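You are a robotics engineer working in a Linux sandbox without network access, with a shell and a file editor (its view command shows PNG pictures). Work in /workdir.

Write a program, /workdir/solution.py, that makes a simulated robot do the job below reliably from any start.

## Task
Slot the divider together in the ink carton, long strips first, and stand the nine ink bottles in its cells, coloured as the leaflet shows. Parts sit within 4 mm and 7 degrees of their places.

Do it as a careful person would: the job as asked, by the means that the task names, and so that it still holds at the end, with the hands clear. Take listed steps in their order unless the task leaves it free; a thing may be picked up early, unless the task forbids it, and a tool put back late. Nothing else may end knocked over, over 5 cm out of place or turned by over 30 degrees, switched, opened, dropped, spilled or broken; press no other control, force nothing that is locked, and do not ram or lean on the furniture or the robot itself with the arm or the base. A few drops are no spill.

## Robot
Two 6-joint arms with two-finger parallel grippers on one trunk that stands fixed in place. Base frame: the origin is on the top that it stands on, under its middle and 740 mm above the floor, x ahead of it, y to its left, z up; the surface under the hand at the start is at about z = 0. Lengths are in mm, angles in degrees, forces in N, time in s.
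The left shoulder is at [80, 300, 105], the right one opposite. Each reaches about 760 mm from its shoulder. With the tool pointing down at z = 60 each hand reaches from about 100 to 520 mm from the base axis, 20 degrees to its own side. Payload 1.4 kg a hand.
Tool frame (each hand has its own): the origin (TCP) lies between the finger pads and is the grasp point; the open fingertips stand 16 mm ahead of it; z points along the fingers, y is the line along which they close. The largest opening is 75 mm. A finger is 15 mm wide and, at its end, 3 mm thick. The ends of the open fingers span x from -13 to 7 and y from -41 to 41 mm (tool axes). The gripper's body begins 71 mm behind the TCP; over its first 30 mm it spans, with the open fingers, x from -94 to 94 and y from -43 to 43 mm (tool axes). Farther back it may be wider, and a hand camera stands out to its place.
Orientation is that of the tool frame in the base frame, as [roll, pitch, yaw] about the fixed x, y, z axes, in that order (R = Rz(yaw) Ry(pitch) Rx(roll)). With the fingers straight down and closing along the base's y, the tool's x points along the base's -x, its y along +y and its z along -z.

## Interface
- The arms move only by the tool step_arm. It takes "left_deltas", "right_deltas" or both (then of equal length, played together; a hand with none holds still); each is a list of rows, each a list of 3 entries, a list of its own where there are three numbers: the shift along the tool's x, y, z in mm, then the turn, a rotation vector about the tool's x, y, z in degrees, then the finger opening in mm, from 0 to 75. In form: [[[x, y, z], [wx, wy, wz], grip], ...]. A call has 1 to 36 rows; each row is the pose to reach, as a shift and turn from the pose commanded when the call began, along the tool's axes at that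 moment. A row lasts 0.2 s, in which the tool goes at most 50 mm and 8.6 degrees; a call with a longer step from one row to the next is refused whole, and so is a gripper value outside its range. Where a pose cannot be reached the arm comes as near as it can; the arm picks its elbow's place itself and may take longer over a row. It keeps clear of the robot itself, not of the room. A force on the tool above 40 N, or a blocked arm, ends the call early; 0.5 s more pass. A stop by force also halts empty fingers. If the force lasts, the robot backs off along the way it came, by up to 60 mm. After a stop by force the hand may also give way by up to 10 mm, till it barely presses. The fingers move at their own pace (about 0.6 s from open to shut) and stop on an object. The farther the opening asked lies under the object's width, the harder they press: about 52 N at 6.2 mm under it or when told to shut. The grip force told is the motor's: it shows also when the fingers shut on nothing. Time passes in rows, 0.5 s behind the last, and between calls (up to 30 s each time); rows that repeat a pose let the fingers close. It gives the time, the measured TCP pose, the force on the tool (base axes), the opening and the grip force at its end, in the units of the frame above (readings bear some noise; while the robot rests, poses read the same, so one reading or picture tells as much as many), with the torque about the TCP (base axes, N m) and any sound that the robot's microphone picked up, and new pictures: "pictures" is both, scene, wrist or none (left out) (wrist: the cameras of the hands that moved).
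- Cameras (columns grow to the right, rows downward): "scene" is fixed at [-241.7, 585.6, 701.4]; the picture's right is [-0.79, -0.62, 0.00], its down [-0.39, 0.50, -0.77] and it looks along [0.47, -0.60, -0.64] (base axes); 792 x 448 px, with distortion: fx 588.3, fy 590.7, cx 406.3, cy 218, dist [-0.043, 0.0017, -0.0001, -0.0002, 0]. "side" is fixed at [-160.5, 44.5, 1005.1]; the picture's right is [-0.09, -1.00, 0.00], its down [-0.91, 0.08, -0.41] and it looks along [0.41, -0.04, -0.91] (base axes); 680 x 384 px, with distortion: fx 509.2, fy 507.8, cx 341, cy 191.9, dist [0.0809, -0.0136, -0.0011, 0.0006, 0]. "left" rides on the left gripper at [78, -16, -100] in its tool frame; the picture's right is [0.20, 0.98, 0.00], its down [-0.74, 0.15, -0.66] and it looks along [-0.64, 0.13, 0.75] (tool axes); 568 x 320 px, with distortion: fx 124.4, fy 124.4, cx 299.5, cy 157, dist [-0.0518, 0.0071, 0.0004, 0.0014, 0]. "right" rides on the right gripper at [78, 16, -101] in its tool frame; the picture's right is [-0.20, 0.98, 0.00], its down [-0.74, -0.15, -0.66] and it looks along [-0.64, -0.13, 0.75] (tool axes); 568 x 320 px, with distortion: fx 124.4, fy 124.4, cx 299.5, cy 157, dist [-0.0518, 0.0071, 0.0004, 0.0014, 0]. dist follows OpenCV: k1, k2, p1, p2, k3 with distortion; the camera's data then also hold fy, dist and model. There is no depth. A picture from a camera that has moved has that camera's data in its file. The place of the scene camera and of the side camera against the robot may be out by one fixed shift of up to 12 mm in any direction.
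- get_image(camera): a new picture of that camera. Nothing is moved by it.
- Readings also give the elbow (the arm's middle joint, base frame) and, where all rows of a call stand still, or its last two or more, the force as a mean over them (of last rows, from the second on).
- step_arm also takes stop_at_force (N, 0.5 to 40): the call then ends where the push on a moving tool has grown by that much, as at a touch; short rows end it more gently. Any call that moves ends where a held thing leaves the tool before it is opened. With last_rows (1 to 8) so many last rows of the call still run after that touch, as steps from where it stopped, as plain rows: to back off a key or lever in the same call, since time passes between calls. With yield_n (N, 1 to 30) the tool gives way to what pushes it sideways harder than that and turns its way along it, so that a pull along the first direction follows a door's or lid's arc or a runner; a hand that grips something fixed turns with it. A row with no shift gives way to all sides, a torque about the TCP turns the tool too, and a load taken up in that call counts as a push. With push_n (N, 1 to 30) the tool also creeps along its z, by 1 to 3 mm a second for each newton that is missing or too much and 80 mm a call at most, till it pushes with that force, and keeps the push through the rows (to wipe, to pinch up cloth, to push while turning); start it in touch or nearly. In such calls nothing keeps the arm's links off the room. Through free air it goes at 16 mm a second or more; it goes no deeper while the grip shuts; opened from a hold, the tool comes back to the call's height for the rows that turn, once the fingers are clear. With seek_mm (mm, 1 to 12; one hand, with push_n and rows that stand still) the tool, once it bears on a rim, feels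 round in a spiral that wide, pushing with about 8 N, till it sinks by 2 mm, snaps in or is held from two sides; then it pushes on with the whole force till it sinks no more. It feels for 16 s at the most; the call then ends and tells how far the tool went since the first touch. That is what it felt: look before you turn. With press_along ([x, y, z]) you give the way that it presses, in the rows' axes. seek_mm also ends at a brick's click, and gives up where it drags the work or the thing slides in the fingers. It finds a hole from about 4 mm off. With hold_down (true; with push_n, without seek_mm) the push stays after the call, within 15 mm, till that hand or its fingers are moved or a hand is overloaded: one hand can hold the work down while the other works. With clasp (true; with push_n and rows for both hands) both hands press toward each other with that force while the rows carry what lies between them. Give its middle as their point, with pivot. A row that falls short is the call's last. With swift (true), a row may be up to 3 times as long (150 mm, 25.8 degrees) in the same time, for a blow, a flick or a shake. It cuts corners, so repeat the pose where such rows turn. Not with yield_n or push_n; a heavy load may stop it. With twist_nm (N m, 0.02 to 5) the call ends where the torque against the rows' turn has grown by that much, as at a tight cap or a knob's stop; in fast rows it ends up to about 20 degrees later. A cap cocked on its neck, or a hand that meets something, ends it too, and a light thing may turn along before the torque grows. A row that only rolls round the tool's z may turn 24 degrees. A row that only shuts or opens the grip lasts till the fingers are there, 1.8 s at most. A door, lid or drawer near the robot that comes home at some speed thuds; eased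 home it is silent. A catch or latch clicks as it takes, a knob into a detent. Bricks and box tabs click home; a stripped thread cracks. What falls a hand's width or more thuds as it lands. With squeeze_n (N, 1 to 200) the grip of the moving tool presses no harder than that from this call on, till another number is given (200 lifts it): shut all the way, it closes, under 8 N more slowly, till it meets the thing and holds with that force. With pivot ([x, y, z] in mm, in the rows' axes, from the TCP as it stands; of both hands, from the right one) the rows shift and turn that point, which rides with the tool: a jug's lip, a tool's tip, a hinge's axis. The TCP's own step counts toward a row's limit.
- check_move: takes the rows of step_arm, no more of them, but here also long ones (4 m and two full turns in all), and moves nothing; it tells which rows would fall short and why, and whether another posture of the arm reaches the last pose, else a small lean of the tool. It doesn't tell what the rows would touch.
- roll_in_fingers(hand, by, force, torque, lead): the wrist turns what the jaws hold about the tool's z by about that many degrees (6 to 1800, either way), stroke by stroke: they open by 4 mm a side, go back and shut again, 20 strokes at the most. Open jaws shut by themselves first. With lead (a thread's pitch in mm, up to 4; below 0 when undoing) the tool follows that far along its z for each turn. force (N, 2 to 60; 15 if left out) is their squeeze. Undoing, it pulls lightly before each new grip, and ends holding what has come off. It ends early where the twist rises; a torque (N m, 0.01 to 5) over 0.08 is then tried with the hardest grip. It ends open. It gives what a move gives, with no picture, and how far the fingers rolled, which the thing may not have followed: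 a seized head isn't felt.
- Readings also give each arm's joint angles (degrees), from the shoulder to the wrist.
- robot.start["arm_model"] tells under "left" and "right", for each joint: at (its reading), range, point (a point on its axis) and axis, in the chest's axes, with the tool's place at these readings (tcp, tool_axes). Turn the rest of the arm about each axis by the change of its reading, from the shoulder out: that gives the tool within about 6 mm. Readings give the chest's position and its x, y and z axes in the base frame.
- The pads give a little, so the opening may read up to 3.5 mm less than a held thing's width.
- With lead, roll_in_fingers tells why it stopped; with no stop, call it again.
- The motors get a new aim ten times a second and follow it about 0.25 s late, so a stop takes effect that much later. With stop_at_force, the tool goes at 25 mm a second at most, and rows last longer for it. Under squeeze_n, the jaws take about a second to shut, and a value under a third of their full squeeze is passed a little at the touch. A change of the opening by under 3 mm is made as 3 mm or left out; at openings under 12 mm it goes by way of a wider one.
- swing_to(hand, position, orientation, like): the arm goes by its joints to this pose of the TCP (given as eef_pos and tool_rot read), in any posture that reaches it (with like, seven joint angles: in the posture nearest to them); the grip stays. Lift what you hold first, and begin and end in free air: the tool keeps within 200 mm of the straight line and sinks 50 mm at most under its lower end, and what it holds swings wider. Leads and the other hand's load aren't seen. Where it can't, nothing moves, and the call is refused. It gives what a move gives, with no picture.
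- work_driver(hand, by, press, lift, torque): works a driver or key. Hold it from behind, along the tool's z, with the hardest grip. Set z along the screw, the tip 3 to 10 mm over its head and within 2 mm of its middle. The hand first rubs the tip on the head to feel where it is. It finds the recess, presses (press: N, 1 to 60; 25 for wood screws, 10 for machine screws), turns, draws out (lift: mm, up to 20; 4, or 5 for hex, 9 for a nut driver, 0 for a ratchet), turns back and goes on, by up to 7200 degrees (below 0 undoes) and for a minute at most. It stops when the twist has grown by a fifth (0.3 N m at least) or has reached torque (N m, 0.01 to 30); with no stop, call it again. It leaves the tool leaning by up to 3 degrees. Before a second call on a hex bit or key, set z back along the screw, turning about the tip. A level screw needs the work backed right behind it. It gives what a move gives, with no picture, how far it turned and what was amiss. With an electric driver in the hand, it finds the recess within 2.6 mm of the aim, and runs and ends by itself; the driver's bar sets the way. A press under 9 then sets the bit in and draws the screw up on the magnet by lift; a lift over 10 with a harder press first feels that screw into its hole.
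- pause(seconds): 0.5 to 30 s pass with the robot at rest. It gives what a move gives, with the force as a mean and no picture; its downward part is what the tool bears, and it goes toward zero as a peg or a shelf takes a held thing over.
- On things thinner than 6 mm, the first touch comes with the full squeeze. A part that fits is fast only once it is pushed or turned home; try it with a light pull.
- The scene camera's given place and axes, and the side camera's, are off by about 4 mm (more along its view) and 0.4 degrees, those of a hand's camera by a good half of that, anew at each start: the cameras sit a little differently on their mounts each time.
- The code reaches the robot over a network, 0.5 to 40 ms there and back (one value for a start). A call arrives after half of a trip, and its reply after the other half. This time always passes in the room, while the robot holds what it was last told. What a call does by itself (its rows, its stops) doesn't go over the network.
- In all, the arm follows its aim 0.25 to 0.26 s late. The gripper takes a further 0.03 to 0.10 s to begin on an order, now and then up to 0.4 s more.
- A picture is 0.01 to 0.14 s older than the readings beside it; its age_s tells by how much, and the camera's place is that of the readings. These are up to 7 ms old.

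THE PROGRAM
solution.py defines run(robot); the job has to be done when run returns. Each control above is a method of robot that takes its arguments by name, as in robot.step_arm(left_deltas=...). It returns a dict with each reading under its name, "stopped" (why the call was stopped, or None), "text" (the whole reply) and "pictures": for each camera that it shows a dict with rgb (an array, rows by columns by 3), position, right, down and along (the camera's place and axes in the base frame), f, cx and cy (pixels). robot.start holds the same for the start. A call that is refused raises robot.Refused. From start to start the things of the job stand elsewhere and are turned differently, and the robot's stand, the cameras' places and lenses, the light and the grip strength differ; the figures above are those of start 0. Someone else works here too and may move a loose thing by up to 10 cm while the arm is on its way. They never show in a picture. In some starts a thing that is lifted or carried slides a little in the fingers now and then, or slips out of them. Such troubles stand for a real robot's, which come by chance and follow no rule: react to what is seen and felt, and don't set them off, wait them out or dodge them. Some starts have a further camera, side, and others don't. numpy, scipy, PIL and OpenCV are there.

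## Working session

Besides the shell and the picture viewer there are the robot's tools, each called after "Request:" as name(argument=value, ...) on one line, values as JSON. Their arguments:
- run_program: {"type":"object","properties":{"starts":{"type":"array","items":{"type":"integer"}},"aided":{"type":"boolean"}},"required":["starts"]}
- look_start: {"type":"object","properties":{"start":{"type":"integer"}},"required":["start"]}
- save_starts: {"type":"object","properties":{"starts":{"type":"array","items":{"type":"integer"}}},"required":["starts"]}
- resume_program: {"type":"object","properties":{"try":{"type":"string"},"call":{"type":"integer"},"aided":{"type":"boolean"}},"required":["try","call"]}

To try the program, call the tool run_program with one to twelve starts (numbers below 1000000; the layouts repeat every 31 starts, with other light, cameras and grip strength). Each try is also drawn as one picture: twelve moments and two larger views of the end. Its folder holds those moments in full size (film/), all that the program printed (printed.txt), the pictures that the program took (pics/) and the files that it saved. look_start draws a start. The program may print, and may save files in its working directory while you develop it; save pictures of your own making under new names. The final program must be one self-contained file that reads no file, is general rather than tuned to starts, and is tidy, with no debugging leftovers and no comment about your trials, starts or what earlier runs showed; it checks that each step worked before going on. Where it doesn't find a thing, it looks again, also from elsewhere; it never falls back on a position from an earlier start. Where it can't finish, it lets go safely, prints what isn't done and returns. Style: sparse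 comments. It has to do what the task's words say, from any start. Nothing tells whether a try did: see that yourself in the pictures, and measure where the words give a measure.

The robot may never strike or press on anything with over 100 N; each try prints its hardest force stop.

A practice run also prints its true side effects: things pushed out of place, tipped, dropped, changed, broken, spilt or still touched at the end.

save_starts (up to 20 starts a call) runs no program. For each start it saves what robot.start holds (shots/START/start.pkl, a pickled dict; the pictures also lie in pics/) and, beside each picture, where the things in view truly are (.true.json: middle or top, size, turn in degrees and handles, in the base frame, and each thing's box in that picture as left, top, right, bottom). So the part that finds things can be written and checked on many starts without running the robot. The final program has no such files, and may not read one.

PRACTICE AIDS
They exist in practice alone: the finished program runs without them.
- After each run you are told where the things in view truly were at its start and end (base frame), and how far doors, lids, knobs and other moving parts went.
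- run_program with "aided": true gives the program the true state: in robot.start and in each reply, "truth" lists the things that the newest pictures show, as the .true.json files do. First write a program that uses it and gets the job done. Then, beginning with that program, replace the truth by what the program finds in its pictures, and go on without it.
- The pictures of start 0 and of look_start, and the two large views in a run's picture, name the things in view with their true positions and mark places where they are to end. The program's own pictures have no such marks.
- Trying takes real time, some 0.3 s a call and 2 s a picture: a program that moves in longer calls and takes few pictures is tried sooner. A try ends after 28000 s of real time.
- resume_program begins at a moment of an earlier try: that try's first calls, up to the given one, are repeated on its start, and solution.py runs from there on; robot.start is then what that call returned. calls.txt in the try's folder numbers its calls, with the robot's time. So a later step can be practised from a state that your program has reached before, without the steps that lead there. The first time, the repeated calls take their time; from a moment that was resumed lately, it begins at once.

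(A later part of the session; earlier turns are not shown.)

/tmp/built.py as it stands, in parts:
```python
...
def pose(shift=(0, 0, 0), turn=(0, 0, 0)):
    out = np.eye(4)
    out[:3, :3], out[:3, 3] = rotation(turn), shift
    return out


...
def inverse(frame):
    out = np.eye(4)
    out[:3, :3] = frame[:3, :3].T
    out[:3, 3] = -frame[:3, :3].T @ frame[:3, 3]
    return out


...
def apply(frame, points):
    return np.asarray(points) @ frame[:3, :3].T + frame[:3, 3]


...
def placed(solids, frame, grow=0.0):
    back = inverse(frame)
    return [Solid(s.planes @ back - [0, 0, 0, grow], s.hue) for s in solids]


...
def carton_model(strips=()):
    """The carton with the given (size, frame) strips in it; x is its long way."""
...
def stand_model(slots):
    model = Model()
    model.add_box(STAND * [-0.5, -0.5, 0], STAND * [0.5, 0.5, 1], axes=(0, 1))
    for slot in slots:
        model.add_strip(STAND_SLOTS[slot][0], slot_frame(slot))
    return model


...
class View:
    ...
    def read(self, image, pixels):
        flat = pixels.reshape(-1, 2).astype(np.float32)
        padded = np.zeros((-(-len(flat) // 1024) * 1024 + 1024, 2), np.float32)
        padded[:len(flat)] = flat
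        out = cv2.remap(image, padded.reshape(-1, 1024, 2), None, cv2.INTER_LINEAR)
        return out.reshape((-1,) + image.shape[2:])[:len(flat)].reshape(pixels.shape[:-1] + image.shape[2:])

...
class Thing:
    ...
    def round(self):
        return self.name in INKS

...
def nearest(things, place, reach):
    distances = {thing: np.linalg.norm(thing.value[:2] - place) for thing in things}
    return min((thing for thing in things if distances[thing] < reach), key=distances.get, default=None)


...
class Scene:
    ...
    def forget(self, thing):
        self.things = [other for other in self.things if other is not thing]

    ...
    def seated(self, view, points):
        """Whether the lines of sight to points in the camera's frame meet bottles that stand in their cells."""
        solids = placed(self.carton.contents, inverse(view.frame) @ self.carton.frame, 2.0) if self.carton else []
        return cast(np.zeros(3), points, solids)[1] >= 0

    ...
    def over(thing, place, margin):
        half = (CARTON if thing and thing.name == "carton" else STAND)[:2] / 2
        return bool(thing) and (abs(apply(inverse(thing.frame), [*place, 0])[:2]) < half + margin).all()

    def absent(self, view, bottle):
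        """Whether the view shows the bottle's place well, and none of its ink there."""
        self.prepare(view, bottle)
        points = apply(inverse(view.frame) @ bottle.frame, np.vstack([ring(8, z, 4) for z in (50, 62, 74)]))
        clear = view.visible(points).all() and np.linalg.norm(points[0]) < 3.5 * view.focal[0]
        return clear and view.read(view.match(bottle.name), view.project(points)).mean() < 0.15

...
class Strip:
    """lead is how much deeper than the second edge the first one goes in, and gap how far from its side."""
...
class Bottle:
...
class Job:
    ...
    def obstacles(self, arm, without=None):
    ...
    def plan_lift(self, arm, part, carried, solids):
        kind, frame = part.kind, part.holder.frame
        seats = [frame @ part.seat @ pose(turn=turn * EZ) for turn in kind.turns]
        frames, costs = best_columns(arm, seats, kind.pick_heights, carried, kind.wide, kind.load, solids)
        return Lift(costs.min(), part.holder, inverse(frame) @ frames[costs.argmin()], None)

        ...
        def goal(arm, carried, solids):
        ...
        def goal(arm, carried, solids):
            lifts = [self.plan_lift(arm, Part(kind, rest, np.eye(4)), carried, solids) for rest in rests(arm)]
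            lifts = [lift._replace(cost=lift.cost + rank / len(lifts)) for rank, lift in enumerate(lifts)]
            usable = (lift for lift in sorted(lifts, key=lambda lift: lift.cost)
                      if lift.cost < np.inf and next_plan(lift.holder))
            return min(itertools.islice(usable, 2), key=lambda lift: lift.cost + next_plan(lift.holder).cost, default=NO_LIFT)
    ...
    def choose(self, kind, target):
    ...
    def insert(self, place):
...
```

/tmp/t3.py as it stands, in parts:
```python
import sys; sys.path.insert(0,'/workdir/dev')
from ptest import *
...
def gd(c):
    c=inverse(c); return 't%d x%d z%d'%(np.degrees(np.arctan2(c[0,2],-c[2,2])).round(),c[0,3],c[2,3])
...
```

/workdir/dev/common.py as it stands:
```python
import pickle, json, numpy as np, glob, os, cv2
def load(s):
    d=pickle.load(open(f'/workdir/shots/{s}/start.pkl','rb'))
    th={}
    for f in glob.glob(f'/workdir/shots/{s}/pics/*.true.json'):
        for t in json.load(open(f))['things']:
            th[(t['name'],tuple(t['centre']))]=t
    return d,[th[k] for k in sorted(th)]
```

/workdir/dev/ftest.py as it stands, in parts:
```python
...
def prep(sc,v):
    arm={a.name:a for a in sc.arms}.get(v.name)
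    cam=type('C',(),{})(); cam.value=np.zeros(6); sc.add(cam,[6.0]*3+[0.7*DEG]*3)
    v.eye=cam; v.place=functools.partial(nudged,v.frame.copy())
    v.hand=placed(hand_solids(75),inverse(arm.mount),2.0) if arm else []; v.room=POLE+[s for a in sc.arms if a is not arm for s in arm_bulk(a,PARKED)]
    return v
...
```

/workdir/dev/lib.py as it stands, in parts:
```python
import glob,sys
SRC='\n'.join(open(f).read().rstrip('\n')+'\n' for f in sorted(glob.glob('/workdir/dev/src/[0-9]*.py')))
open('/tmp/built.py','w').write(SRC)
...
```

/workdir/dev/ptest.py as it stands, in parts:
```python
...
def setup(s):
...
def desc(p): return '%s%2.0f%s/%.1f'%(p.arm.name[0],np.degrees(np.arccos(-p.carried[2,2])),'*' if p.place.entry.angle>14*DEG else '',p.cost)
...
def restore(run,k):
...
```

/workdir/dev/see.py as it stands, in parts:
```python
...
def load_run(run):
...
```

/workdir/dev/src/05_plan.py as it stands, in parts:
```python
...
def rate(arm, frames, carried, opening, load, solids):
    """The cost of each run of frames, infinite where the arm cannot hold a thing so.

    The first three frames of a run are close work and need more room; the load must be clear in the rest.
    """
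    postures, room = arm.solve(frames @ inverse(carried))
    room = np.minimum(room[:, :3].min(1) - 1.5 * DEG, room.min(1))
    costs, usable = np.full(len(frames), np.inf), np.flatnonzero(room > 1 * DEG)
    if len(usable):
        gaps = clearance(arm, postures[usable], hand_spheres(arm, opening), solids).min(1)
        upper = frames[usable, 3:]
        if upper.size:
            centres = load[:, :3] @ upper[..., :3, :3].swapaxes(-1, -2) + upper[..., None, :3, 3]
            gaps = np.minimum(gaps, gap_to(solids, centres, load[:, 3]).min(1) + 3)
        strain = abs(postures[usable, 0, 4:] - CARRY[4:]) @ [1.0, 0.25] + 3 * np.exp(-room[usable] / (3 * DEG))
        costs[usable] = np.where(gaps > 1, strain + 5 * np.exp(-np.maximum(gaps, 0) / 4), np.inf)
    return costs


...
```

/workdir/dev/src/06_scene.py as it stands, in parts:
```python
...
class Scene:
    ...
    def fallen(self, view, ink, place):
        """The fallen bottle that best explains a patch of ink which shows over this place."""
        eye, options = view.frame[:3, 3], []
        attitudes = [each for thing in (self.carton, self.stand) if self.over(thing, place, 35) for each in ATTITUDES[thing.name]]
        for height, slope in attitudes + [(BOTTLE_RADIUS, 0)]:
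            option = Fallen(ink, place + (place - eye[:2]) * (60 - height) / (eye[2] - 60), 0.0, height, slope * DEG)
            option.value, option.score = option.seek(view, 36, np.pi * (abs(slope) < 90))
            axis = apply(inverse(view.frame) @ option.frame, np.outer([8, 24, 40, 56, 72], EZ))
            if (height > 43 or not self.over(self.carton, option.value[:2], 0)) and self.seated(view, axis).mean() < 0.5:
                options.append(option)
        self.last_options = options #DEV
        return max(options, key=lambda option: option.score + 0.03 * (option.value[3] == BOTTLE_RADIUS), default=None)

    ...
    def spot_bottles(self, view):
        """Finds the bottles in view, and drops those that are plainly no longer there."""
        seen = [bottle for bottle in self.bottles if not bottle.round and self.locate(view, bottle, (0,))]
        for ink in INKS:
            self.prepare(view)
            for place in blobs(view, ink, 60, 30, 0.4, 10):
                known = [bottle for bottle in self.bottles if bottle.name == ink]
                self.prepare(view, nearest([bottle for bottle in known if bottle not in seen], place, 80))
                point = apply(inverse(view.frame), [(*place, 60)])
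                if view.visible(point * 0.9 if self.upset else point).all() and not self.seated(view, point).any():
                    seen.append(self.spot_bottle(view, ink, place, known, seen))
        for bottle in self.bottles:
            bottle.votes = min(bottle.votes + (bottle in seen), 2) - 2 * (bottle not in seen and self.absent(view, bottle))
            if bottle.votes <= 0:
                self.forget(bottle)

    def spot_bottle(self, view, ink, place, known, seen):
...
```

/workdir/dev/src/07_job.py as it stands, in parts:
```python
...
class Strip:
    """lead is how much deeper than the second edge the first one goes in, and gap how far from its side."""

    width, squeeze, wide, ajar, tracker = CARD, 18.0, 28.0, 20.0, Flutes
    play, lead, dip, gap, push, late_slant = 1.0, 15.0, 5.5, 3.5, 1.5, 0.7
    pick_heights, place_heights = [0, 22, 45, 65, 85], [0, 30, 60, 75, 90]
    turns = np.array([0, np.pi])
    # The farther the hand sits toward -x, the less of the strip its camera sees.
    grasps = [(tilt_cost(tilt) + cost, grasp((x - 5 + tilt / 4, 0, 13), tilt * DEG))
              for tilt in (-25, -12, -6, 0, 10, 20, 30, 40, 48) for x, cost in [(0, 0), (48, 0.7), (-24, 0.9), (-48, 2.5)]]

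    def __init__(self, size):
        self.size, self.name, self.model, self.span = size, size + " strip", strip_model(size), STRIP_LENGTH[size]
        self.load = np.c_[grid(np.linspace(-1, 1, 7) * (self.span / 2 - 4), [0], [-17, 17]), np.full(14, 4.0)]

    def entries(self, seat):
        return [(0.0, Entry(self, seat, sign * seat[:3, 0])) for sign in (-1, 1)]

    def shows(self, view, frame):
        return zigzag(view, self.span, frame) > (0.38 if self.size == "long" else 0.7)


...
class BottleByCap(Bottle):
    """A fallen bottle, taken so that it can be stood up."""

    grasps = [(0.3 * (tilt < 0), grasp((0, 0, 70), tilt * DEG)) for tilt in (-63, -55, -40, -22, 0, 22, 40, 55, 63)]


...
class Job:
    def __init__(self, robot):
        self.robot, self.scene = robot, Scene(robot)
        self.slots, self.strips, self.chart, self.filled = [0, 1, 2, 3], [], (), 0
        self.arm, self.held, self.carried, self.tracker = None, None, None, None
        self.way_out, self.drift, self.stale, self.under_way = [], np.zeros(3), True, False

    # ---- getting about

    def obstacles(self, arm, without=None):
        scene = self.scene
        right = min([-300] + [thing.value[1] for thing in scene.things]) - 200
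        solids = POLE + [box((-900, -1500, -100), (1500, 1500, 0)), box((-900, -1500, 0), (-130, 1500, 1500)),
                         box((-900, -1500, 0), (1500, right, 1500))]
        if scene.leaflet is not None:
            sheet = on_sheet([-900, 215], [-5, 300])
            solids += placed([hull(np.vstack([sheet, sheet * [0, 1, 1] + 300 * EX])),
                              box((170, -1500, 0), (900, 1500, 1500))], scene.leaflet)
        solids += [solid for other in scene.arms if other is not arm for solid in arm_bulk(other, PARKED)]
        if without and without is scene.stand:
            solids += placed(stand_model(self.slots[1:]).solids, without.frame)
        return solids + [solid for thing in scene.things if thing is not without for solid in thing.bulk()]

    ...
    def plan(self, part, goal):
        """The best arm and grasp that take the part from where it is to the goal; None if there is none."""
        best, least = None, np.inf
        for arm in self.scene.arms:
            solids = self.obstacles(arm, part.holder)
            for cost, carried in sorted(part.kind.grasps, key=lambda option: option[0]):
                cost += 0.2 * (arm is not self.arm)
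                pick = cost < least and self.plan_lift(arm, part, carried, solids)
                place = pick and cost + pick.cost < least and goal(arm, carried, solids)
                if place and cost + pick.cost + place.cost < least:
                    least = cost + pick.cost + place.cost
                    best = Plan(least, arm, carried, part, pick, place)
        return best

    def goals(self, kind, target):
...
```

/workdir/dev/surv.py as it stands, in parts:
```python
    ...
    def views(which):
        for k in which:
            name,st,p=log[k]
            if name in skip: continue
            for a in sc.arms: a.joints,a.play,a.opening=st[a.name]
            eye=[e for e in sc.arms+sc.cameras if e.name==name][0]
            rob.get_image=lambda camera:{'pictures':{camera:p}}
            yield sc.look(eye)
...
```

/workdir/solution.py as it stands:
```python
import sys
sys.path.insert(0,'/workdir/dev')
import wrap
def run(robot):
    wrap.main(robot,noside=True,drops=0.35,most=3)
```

```bash
cd /workdir/dev; cat > ed.py <<'E'
D='/workdir/dev/src/'
G,M,V,A,P,S,J=[D+n+'.py' for n in '01_geom 02_models 03_vision 04_arm 05_plan 06_scene 07_job'.split()]; W='/workdir/dev/wrap.py'
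def sub(path, old, new):
    s=open(path).read()
    assert s.count(old)==1, (path, old, s.count(old))
    open(path,'w').write(s.replace(old,new))
E
cat > /tmp/e.py <<'E'
import sys; sys.path.insert(0,'/workdir/dev')
from ed import *
sub(P,'np.where(gaps > 1, strain + 5 * np.exp(-np.maximum(gaps, 0) / 4), np.inf)','np.where(gaps > -1.5, strain + 5 * np.exp(-gaps / 4) + 2 * np.maximum(1 - gaps, 0), np.inf)')
sub(J,'''for tilt in (-25, -12, -6, 0, 10, 20, 30, 40, 48) for x, cost in [(0, 0), (48, 0.7), (-24, 0.9), (-48, 2.5)]]''','''for tilt in (-25, -12, -6, 0, 10, 20, 30, 35, 40, 48)
              for x, cost in [(0, 0), (24, 0.5), (48, 0.7), (-24, 0.9), (-48, 2.5)]]''')
sub(J,'''    grasps = [(0.3 * (tilt < 0), grasp''','''    wide = 44.0
    grasps = [(0.3 * (tilt < 0), grasp''')
sub(J,'''        best, least = None, np.inf
        for arm in self.scene.arms:
            solids = self.obstacles(arm, part.holder)
            for cost, carried in sorted(part.kind.grasps, key=lambda option: option[0]):
                cost += 0.2 * (arm is not self.arm)
                pick = cost < least and self.plan_lift(arm, part, carried, solids)
                place = pick and cost + pick.cost < least and goal(arm, carried, solids)
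                if place and cost + pick.cost + place.cost < least:
                    least = cost + pick.cost + place.cost
                    best = Plan(least, arm, carried, part, pick, place)
        return best
''','''        best, least, things = None, np.inf, self.scene.things
        if part.holder.name in INKS:
            self.scene.forget(part.holder)
        for arm in self.scene.arms:
            solids = self.obstacles(arm, part.holder)
            for cost, carried in sorted(part.kind.grasps, key=lambda option: option[0]):
                cost += 0.2 * (arm is not self.arm)
                pick = cost < least and self.plan_lift(arm, part, carried, solids)
                place = pick and cost + pick.cost < least and goal(arm, carried, solids)
                if place and cost + pick.cost + place.cost < least:
                    least = cost + pick.cost + place.cost
                    best = Plan(least, arm, carried, part, pick, place)
        self.scene.things = things
        return best
''')
sub(S,'''        attitudes = [each for thing in (self.carton, self.stand) if self.over(thing, place, 35) for each in ATTITUDES[thing.name]]
        for height, slope in attitudes + [(BOTTLE_RADIUS, 0)]:
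''','''        attitudes = [(thing, *each) for thing in (self.carton, self.stand) if self.over(thing, place, 35)
                     for each in ATTITUDES[thing.name]]
        for thing, height, slope in attitudes + [(None, BOTTLE_RADIUS, 0)]:
''')
sub(S,'''            axis = apply(inverse(view.frame) @ option.frame, np.outer([8, 24, 40, 56, 72], EZ))
            if (height > 43 or not self.over(self.carton, option.value[:2], 0)) and self.seated(view, axis).mean() < 0.5:
                options.append(option)
''','''            middle, leaning = option.value[:2], abs(slope) % 90 and height <= 40
            possible = self.over(thing, middle, 30 if leaning else 5) if thing else True
            possible &= height > 40 or not self.over(self.carton, middle, 0)
            axis = apply(inverse(view.frame) @ option.frame, np.outer([8, 24, 40, 56, 72], EZ))
            if possible and self.seated(view, axis).mean() < 0.5:
                options.append(option)
''')
sub(S,'''        for bottle in self.bottles:
            bottle.votes = min(bottle.votes + (bottle in seen), 2) - 2 * (bottle not in seen and self.absent(view, bottle))
            if bottle.votes <= 0:
                self.forget(bottle)
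''','''        for bottle in sorted(self.bottles, key=lambda bottle: bottle.score):
            bottle.votes = min(bottle.votes + 1, 2) if bottle in seen else bottle.votes - 2 * self.absent(view, bottle)
            twins = [other for other in self.bottles if other is not bottle and other.name == bottle.name]
            if bottle.votes <= 0 or nearest(twins, bottle.value[:2], 25):
                self.forget(bottle)
''')
E
python /tmp/e.py; cat > /tmp/t4.py <<'E'
import sys; sys.path.insert(0,'/workdir/dev')
from ftest import *
sys.path.insert(0,'/tmp')
from t3 import gd
def full(run,k=-1):
    job=restore(run,k); sc=job.scene; st=pickle.load(open('/workdir/runs/'+run+'/states.pkl','rb'))[k][2]; views,_=load_run(run)
    sc.views=[prep(sc,views[n]) for n in st['views']]; job.filled=st['bottles']; return job
def show(job):
    t0=time.time()
    kind,seat=(Strip(STAND_SLOTS[len(job.strips)][0]),STRIP_SEATS[len(job.strips)]) if len(job.strips)<4 else (Bottle(job.chart[job.filled]),CELLS[job.filled])
    try: p=job.choose(kind,seat); return '%s %s %.1f %s %s %.0fs'%(type(p.part.kind).__name__,p.arm.name,p.cost,gd(p.carried),p.place.holder.value.round(),time.time()-t0)
    except Failed as e: return '%s %.0fs'%(e,time.time()-t0)
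if __name__=='__main__':
  for run in sys.argv[1:]: print(run,show(full(run)),flush=True)
E
(python /tmp/t4.py 020_start47 020_start35 020_start37 & python /tmp/t4.py 020_start39; wait)
```

```text
020_start47 Strip right 11.0 t40 x48 z19 [ 378. -220.    1.] 1s
020_start39 BottleByCap right 1.7 t63 x-6 z74 [220.   0.   0.] 7s
020_start35 BottleByBody right 10.9 t-108 x7 z10 [ 350. -480.    4.   20.    0.] 17s
020_start37 BottleByCap left 1.1 t63 x-6 z74 [180. -90.   0.] 8s
```

```bash
cd /workdir/dev; cat > ptest2.py <<'E'
from ptest import *
def whole(job):
    sc=job.scene; row=[]
    for (size,_),seat in zip(STAND_SLOTS,STRIP_SEATS):
        try: p=job.choose(Strip(size),seat); row.append(desc(p)); job.arm=p.arm
        except Failed: row.append('NONE/99')
        job.slots.pop(0); sc.stand.model=stand_model(job.slots); job.strips.append((size,seat)); sc.carton.model=carton_model(job.strips)
    for ink,cell in zip(job.chart,CELLS):
        try: p=job.choose(Bottle(ink),cell); row.append(desc(p)); job.arm=p.arm; sc.things.remove(p.part.holder)
        except Failed: row.append('NONE/99')
        sc.carton.contents+=placed(BOTTLE_BULK,cell)
    return row
for seed in map(int,sys.argv[1:]):
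  for s in range(31):
    rng=np.random.default_rng(seed*100+s); job=setup(s); sc=job.scene
    for a in sc.arms: a.value=rng.normal(size=6)*np.radians([1.5,2,2,2.5,2,2])
    sc.leaflet=pose(np.r_[rng.normal(size=2)*8,0])@sc.leaflet
    row=whole(job); bad=['%d:%s'%(i,r) for i,r in enumerate(row) if float(r.split('/')[1])>8]
    if bad: print(seed,s,*bad,flush=True)
E
export OMP_NUM_THREADS=1; (timeout 570 python ptest2.py 1 2 > /tmp/p1.txt & timeout 570 python ptest2.py 3 4 >/tmp/p2.txt; wait); cat /tmp/p1.txt /tmp/p2.txt
```

```text
1 2 12:NONE/99
1 4 12:NONE/99
1 5 11:NONE/99
3 2 12:NONE/99
3 4 12:NONE/99
3 5 11:NONE/99
3 7 10:NONE/99
3 8 12:NONE/99
3 10 12:NONE/99
3 12 12:NONE/99
3 16 11:NONE/99
3 17 12:NONE/99
3 19 12:NONE/99
3 21 12:NONE/99Traceback (most recent call last):
  File "/workdir/dev/ptest2.py", line 18, in <module>
    row=whole(job); bad=['%d:%s'%(i,r) for i,r in enumerate(row) if float(r.split('/')[1])>8]
  File "/workdir/dev/ptest2.py", line 9, in whole
    try: p=job.choose(Bottle(ink),cell); row.append(desc(p)); job.arm=p.arm; sc.things.remove(p.part.holder)
           ~~~~~~~~~~^^^^^^^^^^^^^^^^^^
  File "/tmp/built.py", line 1607, in choose
    plans += filter(None, [self.plan(part, goal)])
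                           ~~~~~~~~~^^^^^^^^^^^^
  File "/tmp/built.py", line 1579, in plan
    place = pick and cost + pick.cost < least and goal(arm, carried, solids)
                                                  ~~~~^^^^^^^^^^^^^^^^^^^^^^
  File "/tmp/built.py", line 1562, in goal
    lifts = [self.plan_lift(arm, Part(kind, rest, np.eye(4)), carried, solids) for rest in rests(arm)]
                                                                                           ~~~~~^^^^^
  File "/tmp/built.py", line 1551, in rests
    places = self.scene.spots(arm)
  File "/tmp/built.py", line 1249, in spots
    room = 10 * distance_transform_edt(np.pad((votes > 0).reshape(len(xs), len(ys)), 1))[1:-1, 1:-1].ravel()
                                              ^^^^^^^^^^^^^^^^^^^
AttributeError: 'bool' object has no attribute 'reshape'
```

```bash
cd /workdir/dev; python - <<'E'
from ptest import *
print({s:len(setup(s).scene.bottles) for s in range(31) if len(setup(s).scene.bottles)!=9})
E
sed -i "s/^for seed in/Scene.spots=lambda s,a:[]\nfor seed in/; s/        try: p=job.choose(Bottle(ink),cell)/        if not job.parts(Bottle(ink)): continue\n        try: p=job.choose(Bottle(ink),cell)/" ptest2.py
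export OMP_NUM_THREADS=1; (timeout 570 python ptest2.py 1 2 > /tmp/p1.txt & timeout 570 python ptest2.py 4 5 >/tmp/p2.txt; wait); cat /tmp/p1.txt /tmp/p2.txt
```

```text
{}
1 2 12:NONE/99
1 4 12:NONE/99
1 5 11:NONE/99
1 7 4:NONE/99 10:NONE/99
1 8 12:NONE/99
1 10 11:NONE/99
1 12 12:NONE/99
1 16 11:NONE/99
1 17 12:NONE/99
1 19 12:NONE/99
1 21 12:NONE/99
4 2 12:NONE/99
4 4 12:NONE/99
4 5 11:NONE/99
4 7 10:NONE/99
4 8 12:NONE/99
4 10 12:NONE/99
4 12 12:NONE/99
4 16 11:NONE/99
4 17 12:NONE/99
4 19 12:NONE/99
4 21 12:NONE/99
```

```bash
cd /workdir/dev; python - <<'E'
from ed import *
sub(J,'''        right = min([-300] + [thing.value[1] for thing in scene.things]) - 200
''','''        self.right = min([self.right] + [thing.value[1] - 200 for thing in scene.things + [without] if thing])
''')
sub(J,'box((-900, -1500, 0), (1500, right, 1500))','box((-900, -1500, 0), (1500, self.right, 1500))')
sub(J,'''        self.way_out, self.drift, self.stale, self.under_way = [], np.zeros(3), True, False
''','''        self.way_out, self.drift, self.stale, self.under_way = [], np.zeros(3), True, False
        self.right = -500.0  # The hands keep out of the room beyond this y, where nothing of the job stands.
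''')
E
export OMP_NUM_THREADS=1; (timeout 570 python ptest2.py 1 2 > /tmp/p1.txt & timeout 570 python ptest2.py 4 5 >/tmp/p2.txt; wait); cat /tmp/p1.txt /tmp/p2.txt
```

```text
1 7 4:NONE/99
```

```bash
cd /workdir; sed -i 's/noside=True,drops=0.35,most=3/noside=False,drops=0.12,most=1/' solution.py; cat solution.py; cp -r dev/src dev/src_bak5
```

```text
import sys
sys.path.insert(0,'/workdir/dev')
import wrap
def run(robot):
    wrap.main(robot,noside=False,drops=0.12,most=1)
```

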